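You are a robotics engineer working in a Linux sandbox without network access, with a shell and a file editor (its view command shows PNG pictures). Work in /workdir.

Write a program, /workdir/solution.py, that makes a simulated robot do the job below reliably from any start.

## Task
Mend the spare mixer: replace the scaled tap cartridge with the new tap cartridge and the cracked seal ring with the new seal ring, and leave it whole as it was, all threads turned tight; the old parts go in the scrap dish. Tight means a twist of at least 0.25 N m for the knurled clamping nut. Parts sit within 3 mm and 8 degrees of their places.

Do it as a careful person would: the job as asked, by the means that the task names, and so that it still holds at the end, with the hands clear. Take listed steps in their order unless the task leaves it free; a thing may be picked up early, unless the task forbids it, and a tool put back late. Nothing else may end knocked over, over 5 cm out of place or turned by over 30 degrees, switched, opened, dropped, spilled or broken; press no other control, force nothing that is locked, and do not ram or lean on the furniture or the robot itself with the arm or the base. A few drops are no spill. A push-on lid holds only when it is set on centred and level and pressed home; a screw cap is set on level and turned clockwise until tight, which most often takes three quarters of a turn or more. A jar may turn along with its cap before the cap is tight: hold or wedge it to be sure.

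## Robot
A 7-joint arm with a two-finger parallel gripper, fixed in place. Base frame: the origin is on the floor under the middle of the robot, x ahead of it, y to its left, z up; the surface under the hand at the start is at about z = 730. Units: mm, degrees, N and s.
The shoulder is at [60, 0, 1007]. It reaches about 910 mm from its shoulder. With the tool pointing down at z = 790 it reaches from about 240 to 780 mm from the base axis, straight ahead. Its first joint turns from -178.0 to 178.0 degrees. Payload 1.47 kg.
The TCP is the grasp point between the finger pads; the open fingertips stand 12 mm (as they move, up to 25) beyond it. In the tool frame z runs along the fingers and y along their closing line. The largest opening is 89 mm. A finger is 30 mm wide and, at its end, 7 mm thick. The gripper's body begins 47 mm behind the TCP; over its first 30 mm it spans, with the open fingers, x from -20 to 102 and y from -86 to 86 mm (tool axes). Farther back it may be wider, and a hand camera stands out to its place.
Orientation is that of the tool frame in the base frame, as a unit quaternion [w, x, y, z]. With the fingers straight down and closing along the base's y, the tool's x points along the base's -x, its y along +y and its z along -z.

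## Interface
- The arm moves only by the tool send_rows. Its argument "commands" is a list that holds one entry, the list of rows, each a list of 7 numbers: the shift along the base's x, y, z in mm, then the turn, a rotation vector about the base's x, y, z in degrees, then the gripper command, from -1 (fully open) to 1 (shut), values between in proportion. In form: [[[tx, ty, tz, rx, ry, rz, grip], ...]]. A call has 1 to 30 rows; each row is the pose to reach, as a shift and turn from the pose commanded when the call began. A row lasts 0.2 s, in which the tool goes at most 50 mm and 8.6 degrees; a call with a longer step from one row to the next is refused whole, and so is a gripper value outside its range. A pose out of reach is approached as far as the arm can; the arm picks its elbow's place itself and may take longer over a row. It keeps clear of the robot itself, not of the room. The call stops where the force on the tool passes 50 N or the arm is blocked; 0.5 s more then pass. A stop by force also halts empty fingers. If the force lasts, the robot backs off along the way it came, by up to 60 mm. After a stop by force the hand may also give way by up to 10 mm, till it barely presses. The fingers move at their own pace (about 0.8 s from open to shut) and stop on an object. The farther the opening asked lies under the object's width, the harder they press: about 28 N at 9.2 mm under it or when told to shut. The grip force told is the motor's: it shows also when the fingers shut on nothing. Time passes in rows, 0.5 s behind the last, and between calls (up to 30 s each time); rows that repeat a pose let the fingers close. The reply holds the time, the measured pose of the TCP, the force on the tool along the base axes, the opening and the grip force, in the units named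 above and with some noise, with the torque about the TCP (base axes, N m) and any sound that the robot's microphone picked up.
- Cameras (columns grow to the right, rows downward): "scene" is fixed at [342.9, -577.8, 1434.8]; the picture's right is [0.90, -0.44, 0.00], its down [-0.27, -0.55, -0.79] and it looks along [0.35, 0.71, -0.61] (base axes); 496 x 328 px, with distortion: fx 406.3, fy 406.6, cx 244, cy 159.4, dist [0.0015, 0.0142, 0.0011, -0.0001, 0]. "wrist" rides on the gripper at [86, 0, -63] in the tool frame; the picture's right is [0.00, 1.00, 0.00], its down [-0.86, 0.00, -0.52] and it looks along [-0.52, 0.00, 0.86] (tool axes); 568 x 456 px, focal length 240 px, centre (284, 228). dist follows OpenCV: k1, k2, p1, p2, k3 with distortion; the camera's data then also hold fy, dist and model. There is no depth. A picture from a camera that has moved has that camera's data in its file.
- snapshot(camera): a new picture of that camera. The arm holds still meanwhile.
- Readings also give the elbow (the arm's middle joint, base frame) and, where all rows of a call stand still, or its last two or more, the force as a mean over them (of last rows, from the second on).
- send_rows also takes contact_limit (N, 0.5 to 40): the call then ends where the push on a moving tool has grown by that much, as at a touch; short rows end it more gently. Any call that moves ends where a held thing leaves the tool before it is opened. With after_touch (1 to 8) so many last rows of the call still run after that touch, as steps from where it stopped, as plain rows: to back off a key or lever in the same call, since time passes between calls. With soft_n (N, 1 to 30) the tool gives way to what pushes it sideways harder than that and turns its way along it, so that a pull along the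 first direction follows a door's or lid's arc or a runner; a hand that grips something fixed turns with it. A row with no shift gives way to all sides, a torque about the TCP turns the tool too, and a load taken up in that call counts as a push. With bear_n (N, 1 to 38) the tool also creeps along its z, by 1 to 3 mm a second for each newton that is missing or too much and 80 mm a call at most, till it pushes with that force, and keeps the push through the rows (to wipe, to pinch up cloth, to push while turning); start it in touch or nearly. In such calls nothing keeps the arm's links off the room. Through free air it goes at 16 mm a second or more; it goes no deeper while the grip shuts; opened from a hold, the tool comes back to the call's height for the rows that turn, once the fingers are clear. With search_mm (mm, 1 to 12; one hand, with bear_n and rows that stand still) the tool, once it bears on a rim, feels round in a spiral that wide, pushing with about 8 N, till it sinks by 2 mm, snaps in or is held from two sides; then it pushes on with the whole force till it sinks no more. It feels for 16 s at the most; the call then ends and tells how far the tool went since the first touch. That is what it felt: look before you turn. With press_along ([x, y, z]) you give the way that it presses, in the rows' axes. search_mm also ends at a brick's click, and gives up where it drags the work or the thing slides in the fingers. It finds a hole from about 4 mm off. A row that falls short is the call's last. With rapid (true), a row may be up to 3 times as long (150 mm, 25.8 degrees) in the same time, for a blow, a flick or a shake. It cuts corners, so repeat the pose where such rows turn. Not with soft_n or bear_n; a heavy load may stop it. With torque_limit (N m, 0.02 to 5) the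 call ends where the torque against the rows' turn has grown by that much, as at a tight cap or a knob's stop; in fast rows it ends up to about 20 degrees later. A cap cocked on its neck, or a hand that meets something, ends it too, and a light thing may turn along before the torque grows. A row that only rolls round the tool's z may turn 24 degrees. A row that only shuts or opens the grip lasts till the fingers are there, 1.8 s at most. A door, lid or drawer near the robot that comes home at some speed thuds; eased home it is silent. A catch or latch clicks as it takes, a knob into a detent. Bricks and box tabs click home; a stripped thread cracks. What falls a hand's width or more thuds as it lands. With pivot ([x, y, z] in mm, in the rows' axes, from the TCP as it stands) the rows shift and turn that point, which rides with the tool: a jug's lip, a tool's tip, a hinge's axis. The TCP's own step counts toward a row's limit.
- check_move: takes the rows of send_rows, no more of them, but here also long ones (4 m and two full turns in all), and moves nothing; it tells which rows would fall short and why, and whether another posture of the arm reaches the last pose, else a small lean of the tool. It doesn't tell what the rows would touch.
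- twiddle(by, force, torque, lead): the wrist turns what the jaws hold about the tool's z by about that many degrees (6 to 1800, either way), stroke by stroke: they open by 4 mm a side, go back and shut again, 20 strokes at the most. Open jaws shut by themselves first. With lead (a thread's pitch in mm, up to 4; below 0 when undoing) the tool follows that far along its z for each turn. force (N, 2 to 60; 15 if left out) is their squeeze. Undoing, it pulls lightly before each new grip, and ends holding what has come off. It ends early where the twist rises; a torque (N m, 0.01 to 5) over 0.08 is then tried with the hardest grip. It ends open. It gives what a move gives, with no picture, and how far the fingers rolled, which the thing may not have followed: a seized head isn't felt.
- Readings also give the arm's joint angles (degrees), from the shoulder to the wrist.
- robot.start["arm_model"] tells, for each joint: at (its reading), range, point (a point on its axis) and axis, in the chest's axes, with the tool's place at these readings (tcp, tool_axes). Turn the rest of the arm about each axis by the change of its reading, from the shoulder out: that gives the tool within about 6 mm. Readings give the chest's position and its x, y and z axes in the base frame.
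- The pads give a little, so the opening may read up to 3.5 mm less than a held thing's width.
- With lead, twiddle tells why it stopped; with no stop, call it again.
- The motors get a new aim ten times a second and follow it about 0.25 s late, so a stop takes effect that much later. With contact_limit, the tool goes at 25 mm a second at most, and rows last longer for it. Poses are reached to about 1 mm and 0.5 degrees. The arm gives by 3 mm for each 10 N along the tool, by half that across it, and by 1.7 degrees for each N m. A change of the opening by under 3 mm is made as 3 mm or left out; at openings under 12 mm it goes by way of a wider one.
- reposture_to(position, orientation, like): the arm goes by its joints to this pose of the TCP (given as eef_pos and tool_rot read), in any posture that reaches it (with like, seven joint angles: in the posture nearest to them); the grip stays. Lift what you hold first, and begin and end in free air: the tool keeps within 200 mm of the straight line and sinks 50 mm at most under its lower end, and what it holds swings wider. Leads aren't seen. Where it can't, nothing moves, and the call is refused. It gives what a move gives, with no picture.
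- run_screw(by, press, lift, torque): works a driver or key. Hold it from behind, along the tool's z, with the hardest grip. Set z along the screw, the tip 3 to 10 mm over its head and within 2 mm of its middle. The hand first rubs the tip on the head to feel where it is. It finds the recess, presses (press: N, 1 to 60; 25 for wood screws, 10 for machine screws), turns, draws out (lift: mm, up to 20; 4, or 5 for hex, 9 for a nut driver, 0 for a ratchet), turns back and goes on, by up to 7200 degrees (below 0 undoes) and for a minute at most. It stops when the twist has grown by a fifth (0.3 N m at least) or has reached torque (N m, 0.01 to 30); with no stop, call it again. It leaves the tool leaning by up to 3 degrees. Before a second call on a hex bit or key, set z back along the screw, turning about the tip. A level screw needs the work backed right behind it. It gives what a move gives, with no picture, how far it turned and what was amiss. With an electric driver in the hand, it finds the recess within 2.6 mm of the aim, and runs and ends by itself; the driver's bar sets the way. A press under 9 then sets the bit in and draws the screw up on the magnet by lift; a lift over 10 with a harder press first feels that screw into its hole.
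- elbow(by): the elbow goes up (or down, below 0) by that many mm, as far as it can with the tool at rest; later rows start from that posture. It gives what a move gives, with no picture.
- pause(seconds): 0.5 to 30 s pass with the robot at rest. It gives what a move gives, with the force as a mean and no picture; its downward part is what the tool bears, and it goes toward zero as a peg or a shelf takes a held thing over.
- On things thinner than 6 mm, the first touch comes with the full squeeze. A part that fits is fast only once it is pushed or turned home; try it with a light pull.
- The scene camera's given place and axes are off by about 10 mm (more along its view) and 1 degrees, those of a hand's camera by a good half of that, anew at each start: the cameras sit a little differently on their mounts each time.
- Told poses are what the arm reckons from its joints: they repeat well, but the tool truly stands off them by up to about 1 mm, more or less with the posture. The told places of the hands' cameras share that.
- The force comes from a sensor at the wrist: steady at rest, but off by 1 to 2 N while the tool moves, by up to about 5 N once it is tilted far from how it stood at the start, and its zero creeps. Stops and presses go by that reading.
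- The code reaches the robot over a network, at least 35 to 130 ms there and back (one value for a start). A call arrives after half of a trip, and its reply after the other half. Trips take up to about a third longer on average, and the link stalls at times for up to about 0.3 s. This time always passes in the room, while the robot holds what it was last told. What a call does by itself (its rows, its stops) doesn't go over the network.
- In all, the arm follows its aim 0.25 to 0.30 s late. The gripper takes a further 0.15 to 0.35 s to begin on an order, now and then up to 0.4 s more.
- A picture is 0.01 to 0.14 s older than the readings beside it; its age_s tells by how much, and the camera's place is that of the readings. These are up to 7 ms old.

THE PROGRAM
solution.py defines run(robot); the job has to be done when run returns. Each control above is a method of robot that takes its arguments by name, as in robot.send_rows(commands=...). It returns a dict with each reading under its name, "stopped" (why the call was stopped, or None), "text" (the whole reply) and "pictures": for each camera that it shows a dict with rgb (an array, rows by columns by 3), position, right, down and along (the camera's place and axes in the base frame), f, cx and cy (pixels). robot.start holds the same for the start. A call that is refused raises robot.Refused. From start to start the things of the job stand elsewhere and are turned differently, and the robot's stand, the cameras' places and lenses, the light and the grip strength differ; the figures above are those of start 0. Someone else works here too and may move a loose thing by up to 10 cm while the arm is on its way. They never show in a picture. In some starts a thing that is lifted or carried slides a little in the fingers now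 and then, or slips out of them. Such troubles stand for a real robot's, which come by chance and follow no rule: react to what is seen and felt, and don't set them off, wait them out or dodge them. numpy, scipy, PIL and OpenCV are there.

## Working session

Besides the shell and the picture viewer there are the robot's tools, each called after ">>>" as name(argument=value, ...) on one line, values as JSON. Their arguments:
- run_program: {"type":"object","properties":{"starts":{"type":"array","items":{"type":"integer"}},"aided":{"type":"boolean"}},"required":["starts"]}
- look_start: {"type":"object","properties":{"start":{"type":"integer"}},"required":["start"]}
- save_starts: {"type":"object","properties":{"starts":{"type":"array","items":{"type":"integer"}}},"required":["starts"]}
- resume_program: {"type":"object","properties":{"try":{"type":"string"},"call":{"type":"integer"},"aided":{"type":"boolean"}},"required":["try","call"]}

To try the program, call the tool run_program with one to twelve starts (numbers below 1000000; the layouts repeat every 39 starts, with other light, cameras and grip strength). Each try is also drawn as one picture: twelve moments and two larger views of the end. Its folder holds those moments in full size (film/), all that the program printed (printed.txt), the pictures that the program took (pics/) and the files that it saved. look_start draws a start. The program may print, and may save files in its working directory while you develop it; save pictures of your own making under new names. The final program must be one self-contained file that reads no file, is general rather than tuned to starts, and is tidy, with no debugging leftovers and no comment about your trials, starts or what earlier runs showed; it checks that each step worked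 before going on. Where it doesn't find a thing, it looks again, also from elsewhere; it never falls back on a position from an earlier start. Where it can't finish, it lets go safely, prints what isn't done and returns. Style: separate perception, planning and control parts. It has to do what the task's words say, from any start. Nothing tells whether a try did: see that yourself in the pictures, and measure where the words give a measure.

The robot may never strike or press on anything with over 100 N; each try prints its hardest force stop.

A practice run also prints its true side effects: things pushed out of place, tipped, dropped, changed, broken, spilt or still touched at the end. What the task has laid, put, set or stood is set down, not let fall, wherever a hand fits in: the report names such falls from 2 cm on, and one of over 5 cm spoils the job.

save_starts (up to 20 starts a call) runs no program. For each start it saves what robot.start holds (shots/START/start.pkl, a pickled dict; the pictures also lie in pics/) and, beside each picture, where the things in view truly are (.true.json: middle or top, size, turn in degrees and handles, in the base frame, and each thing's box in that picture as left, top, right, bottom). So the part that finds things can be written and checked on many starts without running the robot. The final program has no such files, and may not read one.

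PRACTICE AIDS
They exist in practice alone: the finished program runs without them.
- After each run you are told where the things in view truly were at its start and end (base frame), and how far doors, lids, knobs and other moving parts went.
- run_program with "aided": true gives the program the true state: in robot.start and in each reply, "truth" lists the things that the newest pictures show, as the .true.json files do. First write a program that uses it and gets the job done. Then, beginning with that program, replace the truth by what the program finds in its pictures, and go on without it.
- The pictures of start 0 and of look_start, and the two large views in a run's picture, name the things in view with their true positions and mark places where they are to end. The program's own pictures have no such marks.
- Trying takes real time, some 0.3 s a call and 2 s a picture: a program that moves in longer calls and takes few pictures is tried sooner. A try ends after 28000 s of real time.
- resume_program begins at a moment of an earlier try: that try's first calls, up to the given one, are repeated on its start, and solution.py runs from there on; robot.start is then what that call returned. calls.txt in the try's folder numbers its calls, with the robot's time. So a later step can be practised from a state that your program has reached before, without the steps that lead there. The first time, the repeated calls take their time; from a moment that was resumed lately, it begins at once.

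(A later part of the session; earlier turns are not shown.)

```bash
cd /workdir && cat src/0_*.py src/1_*.py src/2_*.py
```

```text
"""Mend a mixer tap: strip it, renew its cartridge and seal ring, and put it together again.

The parts of this file: geometry, the things, perception, planning, control, the skills that join
those three, and the job.  Units are mm, degrees, N and N m.  A pose is a 4 x 4 matrix in the
robot's base frame.
"""
import copy
import itertools
from collections import namedtuple

import cv2
import numpy as np
from scipy.spatial import ConvexHull
from scipy.spatial.transform import Rotation


class Trouble(Exception):
    """A step did not work out."""


# =====================================================================================
# Geometry
# =====================================================================================

UP = np.array([0.0, 0.0, 1.0])


def wrap(angle):
    return (angle + 180.0) % 360.0 - 180.0


def unit(vector):
    vector = np.asarray(vector, float)
    return vector / np.maximum(np.linalg.norm(vector, axis=-1, keepdims=True), 1e-9)


def heading(vector):
    return float(np.degrees(np.arctan2(vector[1], vector[0])))


def level(angle):
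    """The level unit vector with this heading."""
    return np.array([np.cos(np.radians(angle)), np.sin(np.radians(angle)), 0.0])


def shift(x, y=0.0, z=0.0):
    pose = np.eye(4)
    pose[:3, 3] = x if np.ndim(x) else (x, y, z)
    return pose


def turn(x, y=0.0, z=0.0):
    """The pose that turns by this rotation vector."""
    pose = np.eye(4)
    pose[:3, :3] = cv2.Rodrigues(np.radians(np.array(x if np.ndim(x) else (x, y, z), float)))[0]
    return pose


def upright(x, y, z, yaw=0.0):
    return shift(x, y, z) @ turn(0, 0, yaw)


def inverse(pose):
    result = np.eye(4)
    result[:3, :3] = pose[:3, :3].T
    result[:3, 3] = -pose[:3, :3].T @ pose[:3, 3]
    return result


def apply(pose, points):
    return np.asarray(points, float) @ pose[:3, :3].T + pose[:3, 3]


def turn_between(start, end):
    """The rotation vector, in base axes, that turns one pose into the other."""
    return Rotation.from_matrix(end[:3, :3] @ start[:3, :3].T).as_rotvec(degrees=True)


def turned_about(pose, point, vector):
    return shift(point) @ turn(vector) @ shift(-np.asarray(point)) @ pose


def tilt_of(pose):
    return float(np.degrees(np.arccos(np.clip(pose[2, 2], -1.0, 1.0))))


def apart(one, other):
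    return float(np.linalg.norm(one[:3, 3] - other[:3, 3]))


class Lathe:
    """A solid of revolution about its z axis, from a closed outline of (radius, z) corners."""

    CELL = 0.25

    def __init__(self, outline, rims=(), flanks=(), pose=None):
        """Rims and flanks list the corners and sides of the outline that show as edges."""
        self.outline = np.array(outline, float)
        self.rims, self.flanks = rims, flanks
        self.pose = np.eye(4) if pose is None else pose
        self.radius = self.outline[:, 0].max()
        self.low, self.high = self.outline[:, 1].min(), self.outline[:, 1].max()
        both = np.vstack([self.outline, self.outline[::-1] * (-1, 1)]) - (0, self.low)
        cells = np.round(both / self.CELL).astype(np.int32) + 4
        solid = np.zeros((cells[:, 1].max() + 5, cells[:, 0].max() + 5), np.uint8)
        count = len(self.outline)
        cv2.fillPoly(solid, [cells[:count]], 1)
        cv2.fillPoly(solid, [cells[count:]], 1)
        self.solid = cv2.erode(solid, np.ones((5, 5), np.uint8)) > 0

    def edges(self, eye, step):
        points, tangents = [np.empty((0, 3))], [np.empty((0, 3))]
        for radius, z in self.outline[list(self.rims)]:
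            angle = np.linspace(0, 2 * np.pi, max(12, int(2 * np.pi * radius / step)), False)
            cos, sin = np.cos(angle), np.sin(angle)
            points.append(np.c_[radius * cos, radius * sin, 0 * cos + z])
            tangents.append(np.c_[-sin, cos, 0 * cos])
        for index in self.flanks:
            (r0, z0), (r1, z1) = self.outline[index], self.outline[index + 1]
            grazing = (r0 + (r1 - r0) / (z1 - z0) * (eye[2] - z0)) / max(np.hypot(*eye[:2]), 1e-6)
            if abs(grazing) < 0.98:
                for side in (-1, 1):
                    out = level(heading(eye) + side * np.degrees(np.arccos(grazing)))
                    line = sample_line(out * r0 + UP * z0, out * r1 + UP * z1, step)
                    points.append(line[0])
                    tangents.append(line[1])
        return np.vstack(points), np.vstack(tangents)

    def hides(self, points, eye):
        reach = np.array([self.radius, self.radius])
        near, far = crossing(points, eye, np.r_[-reach, self.low], np.r_[reach, self.high])
        hidden = far > near
        share = near[hidden, None] + (far - near)[hidden, None] * np.linspace(0.01, 0.99, 36)
        spots = points[hidden, None] + (eye - points[hidden])[:, None] * share[..., None]
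        column = np.round(np.hypot(spots[..., 0], spots[..., 1]) / self.CELL).astype(int) + 4
        row = np.round((spots[..., 2] - self.low) / self.CELL).astype(int) + 4
        hidden[hidden] = self.solid[row, np.minimum(column, self.solid.shape[1] - 1)].any(axis=1)
        return hidden

    def distance(self, points):
        """The distance to the cylinder that holds the solid, below zero inside."""
        side = np.hypot(points[:, 0], points[:, 1]) - self.radius
        end = np.maximum(self.low - points[:, 2], points[:, 2] - self.high)
        return np.hypot(side.clip(0), end.clip(0)) + np.maximum(side, end).clip(None, 0)

    def skin(self, step):
        """Points all over the cylinder that holds the solid."""
        angle = np.linspace(0, 2 * np.pi, int(2 * np.pi * self.radius / step) + 4, False)
        return np.array([(self.radius * np.cos(a), self.radius * np.sin(a), z)
                         for z in spread_over(self.low, self.high, step) for a in angle])


class Block:
    """A box between two corners; of its edges, those of the named kinds show."""

    def __init__(self, low, high, shown=("top", "sides", "foot"), pose=None):
        self.low, self.high = np.minimum(low, high) * 1.0, np.maximum(low, high) * 1.0
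        self.shown = shown
        self.pose = np.eye(4) if pose is None else pose

    def edges(self, eye, step):
        (x0, y0, z0), (x1, y1, z1) = self.low, self.high
        corners = [(x0, y0), (x1, y0), (x1, y1), (x0, y1), (x0, y0)]
        lines = [(np.empty((0, 3)), np.empty((0, 3)))]
        for one, other in zip(corners, corners[1:]):
            ends = {"top": ((*one, z1), (*other, z1)), "foot": ((*one, z0), (*other, z0)),
                    "sides": ((*one, z0), (*one, z1))}
            lines += [sample_line(*ends[kind], step) for kind in self.shown]
        return np.vstack([line[0] for line in lines]), np.vstack([line[1] for line in lines])

    def hides(self, points, eye):
        near, far = crossing(points, eye, self.low + 0.3, self.high - 0.3)
        return far > near

    def distance(self, points):
        outside = np.maximum(self.low - points, points - self.high)
        return np.linalg.norm(outside.clip(0), axis=1) + outside.max(axis=1).clip(None, 0)

    def skin(self, step):
        axes = [spread_over(low, high, step) for low, high in zip(self.low, self.high)]
        points = np.stack(np.meshgrid(*axes), axis=-1).reshape(-1, 3)
        return points[((points == self.low) | (points == self.high)).any(axis=1)]


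def spread_over(low, high, step):
    return np.linspace(low, high, int(np.ceil((high - low) / step)) + 1)


def placed(shape, pose):
    solids = [copy.copy(solid) for solid in shape]
    for solid in solids:
        solid.pose = pose @ solid.pose
    return solids


def circles(*outline):
    """Points round the z axis at each radius and height."""
    return np.array([radius * level(angle) + UP * z for radius, z in outline for angle in range(0, 360, 20)])


def lattice(xs, ys, zs):
    return np.array(list(itertools.product(xs, ys, zs)), float)


def skin_of(shape, step):
    return np.vstack([apply(solid.pose, solid.skin(step)) for solid in shape])


def sample_line(start, end, step):
    """Evenly spread points of a line, and its direction at each."""
    start, end = np.array(start, float), np.array(end, float)
    count = int(round(np.linalg.norm(end - start) / step))
    share = (np.arange(count) + 0.5) / max(count, 1)
    return start + share[:, None] * (end - start), np.tile(unit(end - start), (count, 1))


def crossing(points, eye, low, high):
    """Where the sight lines from the points (0) to the eye (1) enter and leave a box."""
    ray = eye - points
    ray = np.where(np.abs(ray) < 1e-9, 1e-9, ray)
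    one, other = (low - points) / ray, (high - points) / ray
    return (np.maximum(np.minimum(one, other).max(axis=1), 0.0),
            np.minimum(np.maximum(one, other).min(axis=1), 1.0))


def hidden_by(things, points, eye):
    """Which points the eye can't see behind the things, each a shape with its pose."""
    hidden = np.zeros(len(points), bool)
    for shape, pose in things:
        for solid in shape:
            back = inverse(pose @ solid.pose)
            hidden[~hidden] = solid.hides(apply(back, points[~hidden]), apply(back, eye))
    return hidden


def visible_edges(shape, pose, eye, step, others=()):
    """Points on a shape's edges that the eye sees, and their directions, in the shape's frame."""
    points, tangents = [], []
    for solid in shape:
        spots, along = solid.edges(apply(inverse(pose @ solid.pose), eye), step)
        points.append(apply(solid.pose, spots))
        tangents.append(along @ solid.pose[:3, :3].T)
    points, tangents = np.vstack(points), np.vstack(tangents)
    seen = ~hidden_by([(shape, pose), *others], apply(pose, points), eye)
    return points[seen], tangents[seen]


# =====================================================================================
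# The things: a part's frame lies in the middle of its underside, x towards the spout
# =====================================================================================

TABLE = 730.0
DISH_FLOOR = 4.0
NECK_TOP = 118.0
SHOULDER = 38.0
THREAD_PITCH = 1.5


def rod(radius, length, pose, **edges):
    return Lathe([(0, 0), (radius, 0), (radius, length), (0, length)], pose=pose, **edges)


def mixer_shape():
    solids = [Block((-47.5, -40, 35), (47.5, 40, 38.6), ("top",)),
              rod(26.2, 7, shift(0, 0, 39), rims=(2,)),
              rod(22, 56, shift(0, 0, 46)),
              Lathe([(0, 102), (20, 102), (20, NECK_TOP), (18, NECK_TOP), (18, 103), (0, 103)], (3,)),
              rod(10.5, 146, shift(12, 0, 70.5) @ turn(0, 77, 0), flanks=(1,)),
              rod(13, 44, shift(167, 0, 69))]
    for side in (-1, 1):
        solids += [Block((44 * side, -40, 0), (47.5 * side, 40, 38.6), ("sides", "foot")),
                   Block((47.5 * side, -12.2, 0), (70 * side, 12.2, 1.8), ("top",))]
    return solids


def handle_shape():
    dots = [rod(2.7, 1, shift(4, side, 25), rims=(2,)) for side in (-6, 6)]
    return [Lathe([(0, 0), (21.9, 0), (21.9, 19), (21, 24.6), (12, 25.5), (0, 25.5)], (1, 3), (1,)),
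            Block((20, -7.8, 14), (100, 7.8, 20.3), ("top",)), *dots]


def dome_shape():
    return [Lathe([(24, 0), (26.6, 0), (26.6, 24), (25, 32), (21.5, 38), (15, 41), (13.4, 41),
                   (13.4, 38), (24, 28)], (1, 6), (1, 2))]


def nut_shape():
    return [Lathe([(20, 0), (23.4, 0), (23.3, 23), (12.6, 23), (12.6, 19), (20, 19)], (1, 2, 3), (1,))]


def cartridge_shape():
    """Body, neck, square stem, and last the rib that keys it."""
    return [rod(17.3, SHOULDER, np.eye(4), rims=(1, 2), flanks=(1,)),
            rod(12, 12, shift(0, 0, SHOULDER), rims=(1, 2), flanks=(1,)),
            Block((-4.5, -4.5, 50), (4.5, 4.5, 68), ("top", "sides")),
            Block((-2.7, -19.3, 19), (2.7, -17, SHOULDER))]


def ring_shape():
    return [Lathe([(20.4, 0), (23.6, 0), (23.6, 8), (20.4, 8)], (0, 1, 2, 3), (1,))]


def dish_shape():
    solids = [Block((-80, -60, 0), (80, 60, DISH_FLOOR), ())]
    for side in (-1, 1):
        solids += [Block((-80, 57.5 * side, 0), (80, 60 * side, 27.5), ("top",)),
                   Block((77.5 * side, -60, 0), (80 * side, 60, 27.5), ("top",))]
    return solids


def card_shape():
    """The instruction card: its frame lies in the middle of its lower edge, x towards its back."""
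    lean = turn(0, 27, 0)
    return [Block((0, -210, 0), (0.7, 210, 297), ("top", "sides"), lean),
            Block((0, -210, 0), (0.1, 210, 0.1), ("foot",), lean),
            Block((0.7, -210, 30), (60, 210, 297), (), lean)]


def fingertip(opening):
    """How far the fingertips stand beyond the TCP."""
    return float(np.interp(opening, (0, 20, 35, 45, 55, 70, 89), (24.2, 25.1, 24.4, 23.5, 21.9, 18.7, 12)))


def finger_shape(opening):
    half, tip = opening / 2, fingertip(opening)
    return [Block((-15, side * half, tip - near), (15, side * (half + thickness), tip - far))
            for side in (-1, 1) for thickness, near, far in ((7, 0, 11), (14, 11, tip + 47))]


def palm_shape(opening):
    """The hand behind its fingers: body, side plate, wrist, and the knuckles at this opening."""
    knuckle, depth = 53 + 0.4 * opening, -42 - 0.33 * opening
    return [Block((-25, -54, -47), (32, 54, -85)), Block((-37, -53, -85), (38, 53, -190)),
            Block((-58, -40, -85), (-33, 40, -123)), rod(42, 100, shift(0, 0, -290)),
            *(Block((-8, side * inner, depth + low), (8, side * outer, depth - 12))
              for side in (-1, 1)
              for inner, outer, low in ((opening / 2, knuckle - 18, 28), (45, knuckle, 8)))]


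def camera_shape():
    return [Block((76, -16, -66), (112, 16, -103)), Block((38, -6, -90), (80, 6, -130))]


# How the fingers take a part: the opening in the hold and on the way in, the height over its
# underside of upright fingertips and of a slanting pinch, the hand's turns about its axis, the
# slants in which it can be fitted and those in which it can be moved at all, how far beside its
# axis the hand is, and how near the fingers come to the floor.
SLANTS = (30, -30, 45, -45)
Grip = namedtuple("Grip", "width opening tips pinch spins fitting moving aside floor",
                  defaults=((0,), (0, 15, -15, *SLANTS), 0.0, 2.0))
ALL_ROUND = tuple(range(0, 360, 15))


def within(span):
    """The hand's turns that bring the closing line so near to the part's y axis."""
    return tuple(spin for spin in ALL_ROUND if abs(wrap(2 * spin)) <= 2 * span)


HANDLE_GRIP = Grip(44, 64, 3, 12, within(30))
DOME_GRIP = Grip(52.6, 72, 5.5, 16, ALL_ROUND)
NUT_GRIP = Grip(47, 64, 4.5, 12, ALL_ROUND)
BODY_GRIP = Grip(34.7, 54, 29, 24, tuple(spin + 90 for spin in within(45)))
STEM_GRIP = Grip(9.4, 26, 52, 59, within(0) + tuple(spin + 90 for spin in within(0)))
ROUND_GRIP = Grip(47.4, 62, 1.5, 4, ALL_ROUND)
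# An empty ring gives way, so it is taken by its wall.  A whole finger would wedge in its bore:
# the hand slants and dips only a corner in.
WALL_GRIP = Grip(5.6, 22, 0, 3, ALL_ROUND, (18, -18), (18, -18, *SLANTS), 20.7, 0.5)


class Thing:
    """Something on the table, with the pose that it is believed to have (None if unknown)."""

    def __init__(self, name, shape, colour="plain", face=(), grip=None, seat=None, yaws=(0,)):
        """The face is a set of points that show the colour, the seat its height in the mixer, and
        the yaws are the turns in which it looks different."""
        self.name, self.shape, self.colour, self.face = name, shape, colour, face
        self.grip, self.seat, self.yaws = grip, seat, yaws
        self.skin = skin_of(shape, 8)
        self.centre = (self.skin.min(axis=0) + self.skin.max(axis=0)) / 2
        self.radius = float(np.linalg.norm(self.skin - self.centre, axis=1).max())
        self.round = all(isinstance(solid, Lathe) for solid in shape)
        self.pose = self.last_place = None

    @property
    def middle(self):
        return apply(self.pose, self.centre)

    @property
    def points(self):
        return apply(self.pose, self.skin)


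class World:
    """All that is known of the table and of what is on it."""

    def __init__(self):
        turns = tuple(range(0, 360, 10))
        stand = lattice((-40, -32, 32, 40), (-32, -16, 0, 16, 32), (38.6,))
        paper = apply(turn(0, 27, 0), lattice((0,), range(-195, 196, 30), (15, 50, 90)))
        tray = lattice(range(-66, 67, 22), range(-45, 46, 18), (DISH_FLOOR,))
        rubber = circles((22, 0), (23.6, 4), (22, 8))
        self.mixer = Thing("mixer", mixer_shape(), "blue", stand)
        self.card = Thing("card", card_shape(), "grey", paper)
        self.dish = Thing("scrap dish", dish_shape(), "red", tray, yaws=turns[:18])
        self.handle = Thing("handle", handle_shape(), grip=HANDLE_GRIP, seat=146, yaws=turns)
        self.dome = Thing("dome cover", dome_shape(), grip=DOME_GRIP, seat=104)
        self.nut = Thing("clamping nut", nut_shape(), "brass", circles((23.4, 12), (18, 23)), NUT_GRIP, 111)
        self.old_ring = Thing("cracked ring", ring_shape(), "dark", rubber, WALL_GRIP, 102)
        self.new_ring = Thing("new ring", ring_shape(), "dark", rubber, WALL_GRIP, 102)
        self.old_cartridge = Thing("scaled cartridge", cartridge_shape(), grip=BODY_GRIP, seat=92)
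        self.new_cartridge = Thing("new cartridge", cartridge_shape(), "blue",
                                   circles((17.3, 30), (15, SHOULDER)), BODY_GRIP, 92)
        self.things = list(vars(self).values())
        outer = [solid for part in (self.dome, self.handle) for solid in placed(part.shape, shift(0, 0, part.seat))]
        self.whole = Thing("whole mixer", mixer_shape() + outer, "blue", stand, yaws=turns)
        self.rim = None

    def assembled_at(self, pose):
        self.mixer.pose = pose
        for part in (self.handle, self.dome, self.nut, self.old_ring, self.old_cartridge):
            part.pose = self.seat(part)

    def place(self, thing, pose):
        """Note where a thing is; what is in the dish goes with it."""
        if thing is self.dish and thing.pose is not None:
            pose = pose @ turn(0, 0, 180) if pose[:3, 0] @ thing.pose[:3, 0] < 0 else pose
            for part in filter(self.in_dish, self.known(thing)):
                self.place(part, pose @ inverse(thing.pose) @ part.pose)
        thing.pose, thing.last_place = pose, apply(pose, thing.centre)

    def known(self, *left_out):
        return [thing for thing in self.things if thing.pose is not None and thing not in left_out]

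    def around(self, *left_out):
        """The shapes and poses of the other things."""
        return [(thing.shape, thing.pose) for thing in self.known(*left_out)]

    def seat(self, part):
        return self.mixer.pose @ shift(0, 0, part.seat)

    def on_mixer(self, thing):
        local = apply(inverse(self.mixer.pose), thing.middle)
        return thing is self.mixer or (np.hypot(*local[:2]) < 45 and local[2] > 90)

    def stack(self):
        """The mixer and the parts that are on it."""
        return [thing for thing in self.known() if self.on_mixer(thing)]

    def loose(self):
        return [thing for thing in self.known(self.card) if not self.on_mixer(thing)]

    def in_dish(self, thing):
        return self.within_dish(thing.middle) > 3 and thing.middle[2] < TABLE + 60

    def within_dish(self, points):
        """How far inside the dish's walls the points are, seen from above."""
        if self.dish.pose is None:
            return np.full(np.shape(points)[:-1], -np.inf)
        return ((77.5, 57.5) - np.abs(apply(inverse(self.dish.pose), points)[..., :2])).min(axis=-1)

    def floor_at(self, point):
        return TABLE + DISH_FLOOR * float(self.within_dish(point) > 0)

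    def within_table(self, points):
        """How far inside the table's rim the points are, seen from above."""
        return -(points[..., :2] @ self.rim[:, :2].T + self.rim[:, 2]).max(axis=-1)
```

```bash
cd /workdir && cat src/3_*.py
```

```text
# =====================================================================================
# Perception
# =====================================================================================

ON_TABLE = (4, 4, 0, 0, 0, 5)
ON_AXIS = (0.7, 0.7, 3, 0.5, 0.5, 4)
HANGING = (3, 3, 3, 8, 8, 0)
IN_HAND = (4, 0.5, 4, 0.5, 6, 2)
LIKELY, SURE, PLAIN = 0.15, 0.25, 0.4


def ramp(values, low, high):
    return ((values - low) / (high - low)).clip(0, 1)


def slopes_of(image):
    smooth = cv2.GaussianBlur(image, (0, 0), 0.8)
    return [np.atleast_3d(cv2.Sobel(smooth, cv2.CV_32F, *order, scale=0.125))
            for order in ((1, 0), (0, 1))]


def bearing_of(across, down, faint):
    """The edges' direction as a doubled angle, of length one where they are far from faint."""
    peak = cv2.dilate((across ** 2 + down ** 2).sum(axis=2), np.ones((3, 3), np.uint8))
    double = np.dstack([(across ** 2 - down ** 2).sum(axis=2), 2 * (across * down).sum(axis=2)])
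    return double / (peak + faint ** 2)[..., None]


def read_at(image, pixels):
    """The picture's values at an array of pixels, interpolated."""
    flat = pixels.reshape(-1, 2)
    padded = np.zeros(((len(flat) // 1024 + 1) * 1024, 2), np.float32)
    padded[:len(flat)] = flat
    values = cv2.remap(image, padded.reshape(-1, 1024, 2), None, cv2.INTER_LINEAR)
    return values.reshape(len(padded), -1)[:len(flat)].reshape(pixels.shape[:-1] + image.shape[2:])


class View:
    """A picture with its camera's pose, prepared for finding edges and colours."""

    def __init__(self, picture, camera, hand, table_colour):
        """The hand lists the shapes, with their poses, that come along with the camera."""
        self.camera, self.hand = camera, hand
        self.focal, self.centre = picture["f"], np.array([picture["cx"], picture["cy"]])
        rgb = np.asarray(picture["rgb"]).astype(np.float32)
        self.size = np.array(rgb.shape[1::-1])
        scaled = rgb / np.float32(table_colour * np.median(rgb.mean(axis=2)) / table_colour.mean())
        red, green, blue = cv2.split(scaled)
        self.slopes = slopes_of(cv2.merge([(red + green + blue) / 3, 0.9 * (blue - red),
                                           0.9 * (green - (red + blue) / 2)]))
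        energy = sum(slope ** 2 for slope in self.slopes).sum(axis=2)
        self.faint = 3.0 * float(np.sqrt(np.percentile(energy, 30)))
        red, green, blue = cv2.split(np.log(cv2.GaussianBlur(scaled, (0, 0), 0.7) + 0.07))
        self.light, self.blueness, self.redness = (red + green + blue) / 3, blue - red, red - green
        self.fields = {}

    @property
    def eye(self):
        return self.camera[:3, 3]

    def project(self, points):
        local = (points - self.eye) @ self.camera[:3, :3]
        return self.centre + self.focal * local[..., :2] / np.maximum(local[..., 2:], 1.0)

    def shows(self, points, margin=4):
        pixels = self.project(points)
        ahead = (points - self.eye) @ self.camera[:3, 2] > 20
        return ahead & ((pixels > margin) & (pixels < self.size - 1 - margin)).all(axis=-1)

    def on_plane(self, pixels, z):
        """The points at this height that the pixels show."""
        rays = np.c_[(pixels - self.centre) / self.focal, np.ones(len(pixels))] @ self.camera[:3, :3].T
        return self.eye + rays * (z - self.eye[2]) / np.minimum(rays[:, 2:], -1e-3)

    def pixel_size(self, point):
        return np.linalg.norm(point - self.eye) / self.focal

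    def paint(self, colour):
        """How much each pixel looks like this colour, from 0 to 1; shadows do not count."""
        if colour not in self.fields:
            self.fields[colour] = self.measure(colour)
        return self.fields[colour]

    def measure(self, colour):
        if colour == "blue":
            return ramp(self.blueness, 0.3, 0.6)
        if colour == "red":
            return ramp(self.redness, 0.4, 0.75)
        if colour == "brass":
            return ramp(-self.blueness, 0.25, 0.55) * (1 - self.paint("red"))
        if colour == "grey":
            return ramp(cv2.GaussianBlur(self.blueness, (0, 0), 1.0), 0.05, 0.13)
        if colour == "dark":
            surround = cv2.morphologyEx(self.light, cv2.MORPH_CLOSE, np.ones((25, 25), np.uint8))
            return ramp(surround - self.light, 0.2, 0.7) * (1 - self.paint("blue"))
        if colour == "plain":
            return np.maximum(self.paint("grey"), self.paint("dark")) * (1 - self.paint("blue"))
        tint = [cv2.GaussianBlur(part, (0, 0), 2.0) for part in (self.blueness, self.redness)]
        return 1 - ramp(np.hypot(*tint), 0.06, 0.11)

    def spots(self, colour, z, others):
        """The points at this height that show the colour, but for those behind the others."""
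        points = self.on_plane(2 * np.argwhere(self.paint(colour)[::2, ::2] > 0.5)[:, ::-1], z)
        points = points[np.hypot(points[:, 0], points[:, 1]) < 1200]
        return points[~hidden_by([*self.hand, *others], points, self.eye)]

    def outline(self, shape, pose, others, spacing=3.0):
        """A shape's edge points in this picture (in the shape's frame) and their normals."""
        step = spacing * self.pixel_size(pose[:3, 3])
        nearby = [other for other in self.hand if other[0] is not shape]
        points, tangents = visible_edges(shape, pose, self.eye, step, [*nearby, *others])
        shown = self.shows(apply(pose, points))
        points, tangents = points[shown], tangents[shown]
        along = unit(self.project(apply(pose, points + 0.2 * tangents))
                     - self.project(apply(pose, points)))
        return points, along[:, ::-1] * (1, -1)

    def agreement(self, pixels, normals, colour, blur):
        """How well the picture's edges run as the given ones do, from -1 to 1 for each pixel.

        The edges of patches in the colour count more than others.
        """
        if (colour, blur) not in self.fields:
            field = bearing_of(*self.slopes, self.faint)
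            if colour != "plain":
                field = (field + bearing_of(*slopes_of(self.paint(colour)), 0.05)) / 2
            self.fields[colour, blur] = cv2.GaussianBlur(field, (0, 0), blur).astype(np.float32)
        double = np.c_[normals[:, 0] ** 2 - normals[:, 1] ** 2, 2 * normals[:, 0] * normals[:, 1]]
        return (read_at(self.fields[colour, blur], pixels) * double).sum(axis=-1)

    def nearest_edges(self, pixels, normals, reach):
        """How far along each normal the likeliest edge lies, and how sure that edge is."""
        offsets = np.arange(-reach - 0.5, reach + 0.51, 0.5)
        spots = pixels[:, None] + offsets[:, None] * normals[:, None]
        side = normals[:, None, ::-1] * (1, -1)
        slope = sum(read_at(part, spots + aside * side) * normals[:, None, axis, None]
                    for axis, part in enumerate(self.slopes) for aside in (-1.0, 0.0, 1.0))
        strength = np.linalg.norm(slope, axis=2) / 3
        before, here, after = strength[:, :-2], strength[:, 1:-1], strength[:, 2:]
        merit = np.sqrt(here) * np.exp(-0.5 * (offsets[1:-1] / reach) ** 2)
        merit *= (here >= before) & (here > after)
        best = np.arange(len(pixels)), merit.argmax(axis=1)
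        before, here, after = before[best], here[best], after[best]
        fine = 0.25 * (after - before) / np.maximum(2 * here - before - after, 1e-9)
        sure = here ** 2 / (here ** 2 + self.faint ** 2) * (merit[best] > 0)
        return offsets[1:-1][best[1]] + fine.clip(-0.5, 0.5), sure


class Camera:
    """The hand's camera: makes views of its pictures and learns how it sits on the hand."""

    def __init__(self, picture, tool):
        """It starts from a picture in which the table lies under the hand."""
        told = shift(np.asarray(picture["position"]))
        axes = np.column_stack([picture[axis] for axis in ("right", "down", "along")])
        told[:3, :3] = Rotation.from_matrix(axes).as_matrix()
        self.mount = inverse(tool) @ told
        rgb = np.asarray(picture["rgb"])
        rows, columns = rgb.shape[:2]
        patch = rgb[rows // 4:rows // 2, columns // 3:2 * columns // 3]
        self.table_colour = np.median(cv2.blur(patch.astype(np.float32), (5, 5)), axis=(0, 1))

    def view(self, picture, tool, opening, load=()):
        hand = [(finger_shape(opening) + palm_shape(opening), tool),
                *((thing.shape, tool @ hold) for thing, hold in load)]
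        return View(picture, tool @ self.mount, hand, self.table_colour)

    def calibrate(self, shape, guess, views):
        """Fit a fixed shape and the camera's mount at once, and give the shape's pose."""
        pose, correction = fit(shape, guess, views, (8, 8, 0, 0, 0, 4), (), guess, (8, 8, 8, 1, 1, 1))
        self.mount = self.mount @ correction
        return pose


def grid(reach, step):
    """Level shifts that cover a square."""
    steps = spread_over(-reach, reach, step)
    return np.array([(x, y, 0.0) for x in steps for y in steps])


def best_slide(view, pixels, normals, reach):
    """The shift of an outline, within so many pixels, that lays it best on the picture's edges."""
    slides = grid(reach, 1.0)[:, :2]
    score = view.agreement(pixels + slides[:, None], normals, "plain", 1.2).mean(axis=1)
    return slides[(score * (1 - 0.15 * (slides ** 2).sum(axis=1) / reach ** 2)).argmax()]


def nudged(pose, change):
    return pose @ shift(change[:3]) @ turn(change[3:])


def fit(shape, guess, views, spread, others, frame, mount=None):
    """Lay a shape's edges on the pictures, and give its pose and a correction of the cameras.

    Spread is how far the guess may be off along and about the axes of the frame.  With such a
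    spread for the mount, the views' cameras are corrected as well.
    """
    prior = 1.0 / np.maximum(np.r_[spread, np.zeros(6) if mount is None else mount], 1e-5) ** 2
    cameras = [view.camera for view in views]
    state, pose = np.zeros(12), guess
    for stage, reach in enumerate((4.0, 3.0, 2.5, 2.0, 1.5)):
        sliding = mount is not None and stage == 0
        matches = []
        for view in views:
            points, normals = view.outline(shape, pose, others)
            if len(points) >= 6:
                pixels = view.project(apply(pose, points))
                pixels += best_slide(view, pixels, normals, 16) if sliding else 0
                offsets, sure = view.nearest_edges(pixels, normals, reach)
                matches.append((view, points, normals, (pixels * normals).sum(axis=1) + offsets, sure))
        if not matches:
            break
        for width in (30.0, 4.0, 2.0) if sliding else (0.6 * reach,) * 3:
            rows, misses, weights = (np.concatenate(part) for part in zip(
                *(linearise(nudged(frame, state[:6]), pose, *match) for match in matches)))
            weights = weights / (1 + (misses / width) ** 2) ** 2
            normal = rows.T @ (rows * weights[:, None])
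            state -= np.linalg.solve(normal + np.diag(prior), rows.T @ (weights * misses) + prior * state)
            pose = nudged(frame, state[:6]) @ inverse(frame) @ guess
            if mount is not None:
                for view, camera in zip(views, cameras):
                    view.camera = nudged(camera, state[6:])
    return pose, nudged(np.eye(4), state[6:])


def linearise(frame, pose, view, points, normals, targets, sure):
    """How far the edge points miss their edges, and how that changes with shape and camera."""
    world = apply(pose, points)
    local = apply(inverse(view.camera), world)
    pull = np.c_[normals, -(normals * local[:, :2]).sum(axis=1) / local[:, 2]] * view.focal / local[:, 2:]
    framed = pull @ view.camera[:3, :3].T @ frame[:3, :3]
    rows = np.c_[framed, np.radians(np.cross(apply(inverse(frame), world), framed)),
                 -pull, -np.radians(np.cross(local, pull))]
    return rows, (view.project(world) * normals).sum(axis=1) - targets, sure


def filling(thing, pose, views, others, shifts=np.zeros((1, 3))):
    """How much of the thing's face shows its colour, for each of the shifts."""
    total, count = np.full(len(shifts), 0.5), 1
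    for view in views if len(thing.face) else ():
        points = apply(pose, thing.face)
        points = points[view.shows(points) & ~hidden_by([(thing.shape, pose), *view.hand, *others], points, view.eye)]
        total += read_at(view.paint(thing.colour), view.project(points + shifts[:, None])).sum(axis=1)
        count += len(points)
    return total / count


def likeness(thing, pose, views, others, shifts=np.zeros((1, 3)), blur=0.5, spacing=3.0):
    """How well the pictures show the thing at this pose, for each of the shifts: 1 at best."""
    total, count = np.zeros(len(shifts)), 0
    for view in views:
        points, normals = view.outline(thing.shape, pose, others, spacing)
        pixels = view.project(apply(pose, points) + shifts[:, None])
        total += view.agreement(pixels, normals, thing.colour, blur).sum(axis=1)
        count += len(points)
    return total / (count + 20 / spacing) * ramp(filling(thing, pose, views, others, shifts), 0.1, 0.5)


def best_pose(thing, guesses, spread, views, others, axes=np.eye(4)):
    """Fit the likeliest of the guesses, and give the best pose found with its likeness."""
    if len(guesses) > 4:
        guesses = sorted(guesses, key=lambda pose: -likeness(thing, pose, views, others, blur=1.2)[0])
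    best = None, -1.0
    for guess in guesses[:4]:
        frame = shift(apply(guess, thing.centre) - axes[:3, 3]) @ axes
        pose, _ = fit(thing.shape, guess, views, spread, others, frame)
        score = likeness(thing, pose, views, others)[0]
        if score > best[1]:
            best = pose, score
    return best


def slid_home(thing, poses, reach, views, others):
    """Each pose slid over the table to where it is likeliest; of those, the four best."""
    found = []
    for pose in poses:
        step = max(1.5 * min(view.pixel_size(pose[:3, 3]) for view in views), reach / 20)
        shifts = grid(reach, step)
        scores = likeness(thing, pose, views, others, shifts, 1.2, max(4.0, thing.radius / 20))
        found.append((scores.max(), shift(shifts[scores.argmax()]) @ pose))
    return [pose for _, pose in sorted(found, key=lambda entry: -entry[0])[:4]]


def patches(points, size):
    """The middles of the largest clusters among points on the table."""
    cell = 5.0
    edges = np.arange(-1200, 1201, cell)
    counts = np.histogram2d(points[:, 0], points[:, 1], (edges, edges))[0]
    density = cv2.GaussianBlur(counts, (0, 0), 0.6 * size / cell)
    peaks = np.argwhere((density == cv2.dilate(density, np.ones((5, 5), np.uint8))) & (density > 0.01))
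    peaks = peaks[np.argsort(-density[tuple(peaks.T)])][:8]
    return [np.r_[edges[peak] + cell / 2, TABLE] for peak in peaks]


def search_table(thing, views, world):
    """Look for a thing wherever the pictures show its colour; give its pose and likeness."""
    others = world.around(thing)
    spots = np.vstack([view.spots(thing.colour, TABLE + min(thing.centre[2], 25), others) for view in views])
    size = min(thing.radius, 55)
    poses = [upright(*place[:2], TABLE if thing is world.dish else world.floor_at(place), yaw)
             for place in patches(spots[world.within_table(spots) > 10], size) for yaw in thing.yaws]
    return best_pose(thing, slid_home(thing, poses, size, views, others), ON_TABLE, views, others)


def locate(thing, views, world):
    """The pose and likeness of a loose thing: where it is thought to be, or else anywhere."""
    others, near = world.around(thing), (None, -1.0)
    if thing.pose is not None:
        guesses = [thing.pose, *slid_home(thing, [thing.pose], 8, views, others)]
        near = best_pose(thing, guesses, ON_TABLE, views, others)
    return near if near[1] >= PLAIN else max(near, search_table(thing, views, world), key=lambda found: found[1])


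def held_pose(part, tool, hold, view, others):
    """The pose of a part that has plainly slid in the fingers, or None."""
    guesses = [tool @ shift(across, 0, along) @ turned_about(hold, (0, 0, 15), (0, tilt, 0))
               for across in (0, -4, 4) for along in (0, -4, 4, 8) for tilt in (0, -15, 15)]
    pose, score = best_pose(part, guesses, IN_HAND, [view], others, tool)
    slid = apart(pose, tool @ hold) > 1.2 or np.linalg.norm(turn_between(pose, tool @ hold)) > 3
    return pose if slid and score > max(SURE, likeness(part, tool @ hold, [view], others)[0] + 0.08) else None


def search_card(views, world):
    """Look for the card, which faces the robot from somewhere behind the mixer."""
    mixer = world.mixer.pose[:3, 3]
    ahead = upright(*mixer, heading(mixer))
    poses = [ahead @ upright(130, aside, 0, yaw) for aside in (-200, 0, 200) for yaw in range(-45, 46, 4)]
    others = world.around(world.card)
    return best_pose(world.card, slid_home(world.card, poses, 110, views, others), (8, 8, 0, 0, 0, 3),
                     views, others)


def table_rim(views):
    """The table's outline, as the lines of the hull round what is seen of it."""
    corners = []
    for view in views:
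        bare = cv2.erode((view.paint("table") > 0.5).astype(np.uint8), np.ones((5, 5), np.uint8))
        outlines = cv2.findContours(bare, cv2.RETR_EXTERNAL, cv2.CHAIN_APPROX_NONE)[0]
        if outlines:
            corners.append(view.on_plane(max(outlines, key=cv2.contourArea)[:, 0], TABLE)[:, :2])
    return ConvexHull(np.vstack(corners)).equations


def rib_contrast(cartridge, views, others):
    """For each heading, how plainly the pale rib shows there on the blue body; nan if unseen."""
    headings = np.arange(0, 360, 3.0)
    best = np.full(len(headings), np.nan)
    for view in views:
        def blueness(aside, radius):
            spots = np.array([[cartridge.pose[:3, 3] + radius * level(angle + aside) + UP * z
                               for z in (27, 31, 35)] for angle in headings])
            hidden = hidden_by([*view.hand, *others], spots.reshape(-1, 3), view.eye).reshape(-1, 3)
            values = read_at(view.blueness, view.project(spots))
            return np.where(view.shows(spots) & ~hidden, values, np.nan).mean(axis=1)
        contrast = np.minimum(blueness(-22, 17.3), blueness(22, 17.3)) - blueness(0, 19)
        facing = np.abs(wrap(headings - heading(view.eye - cartridge.middle))) < 55
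        best = np.fmax(best, np.where(facing, contrast, np.nan))
    return headings, best


def least_seen(headings, contrast):
    """The heading that lies farthest from those that were seen."""
    seen = headings[~np.isnan(contrast)]
    return headings[np.abs(wrap(headings[:, None] - seen)).min(axis=1, initial=180).argmax()]


def is_hooked(ring, cartridge):
    """Whether the ring is caught somewhere up the cartridge."""
    if ring.pose is None:
        return False
    middle = apply(inverse(cartridge.pose), ring.middle)
    return np.hypot(*middle[:2]) < 15 and middle[2] > 22


def hanging_pose(cartridge, direction, tilt):
    """A ring that is hooked over a cartridge's shoulder and hangs down in this direction."""
    offset, height = np.interp(tilt, (0, 31), (8, 4)), np.interp(tilt, (0, 15, 35), (42, 38, 30))
    return (shift(cartridge[:3, 3]) @ turn(0, 0, direction) @ shift(offset, 0, height)
            @ turn(0, tilt, 0) @ shift(0, 0, -4))


def ring_guesses(cartridge, lowest):
    """The ways in which a ring may sit on a cartridge, down to so far over its underside."""
    hanging = [hanging_pose(cartridge, direction, tilt)
               for direction in range(0, 360, 20) for tilt in (4, 18, 32)]
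    return hanging + [shift(cartridge[:3, 3] + UP * z) for z in np.arange(lowest, SHOULDER, 4)]
```

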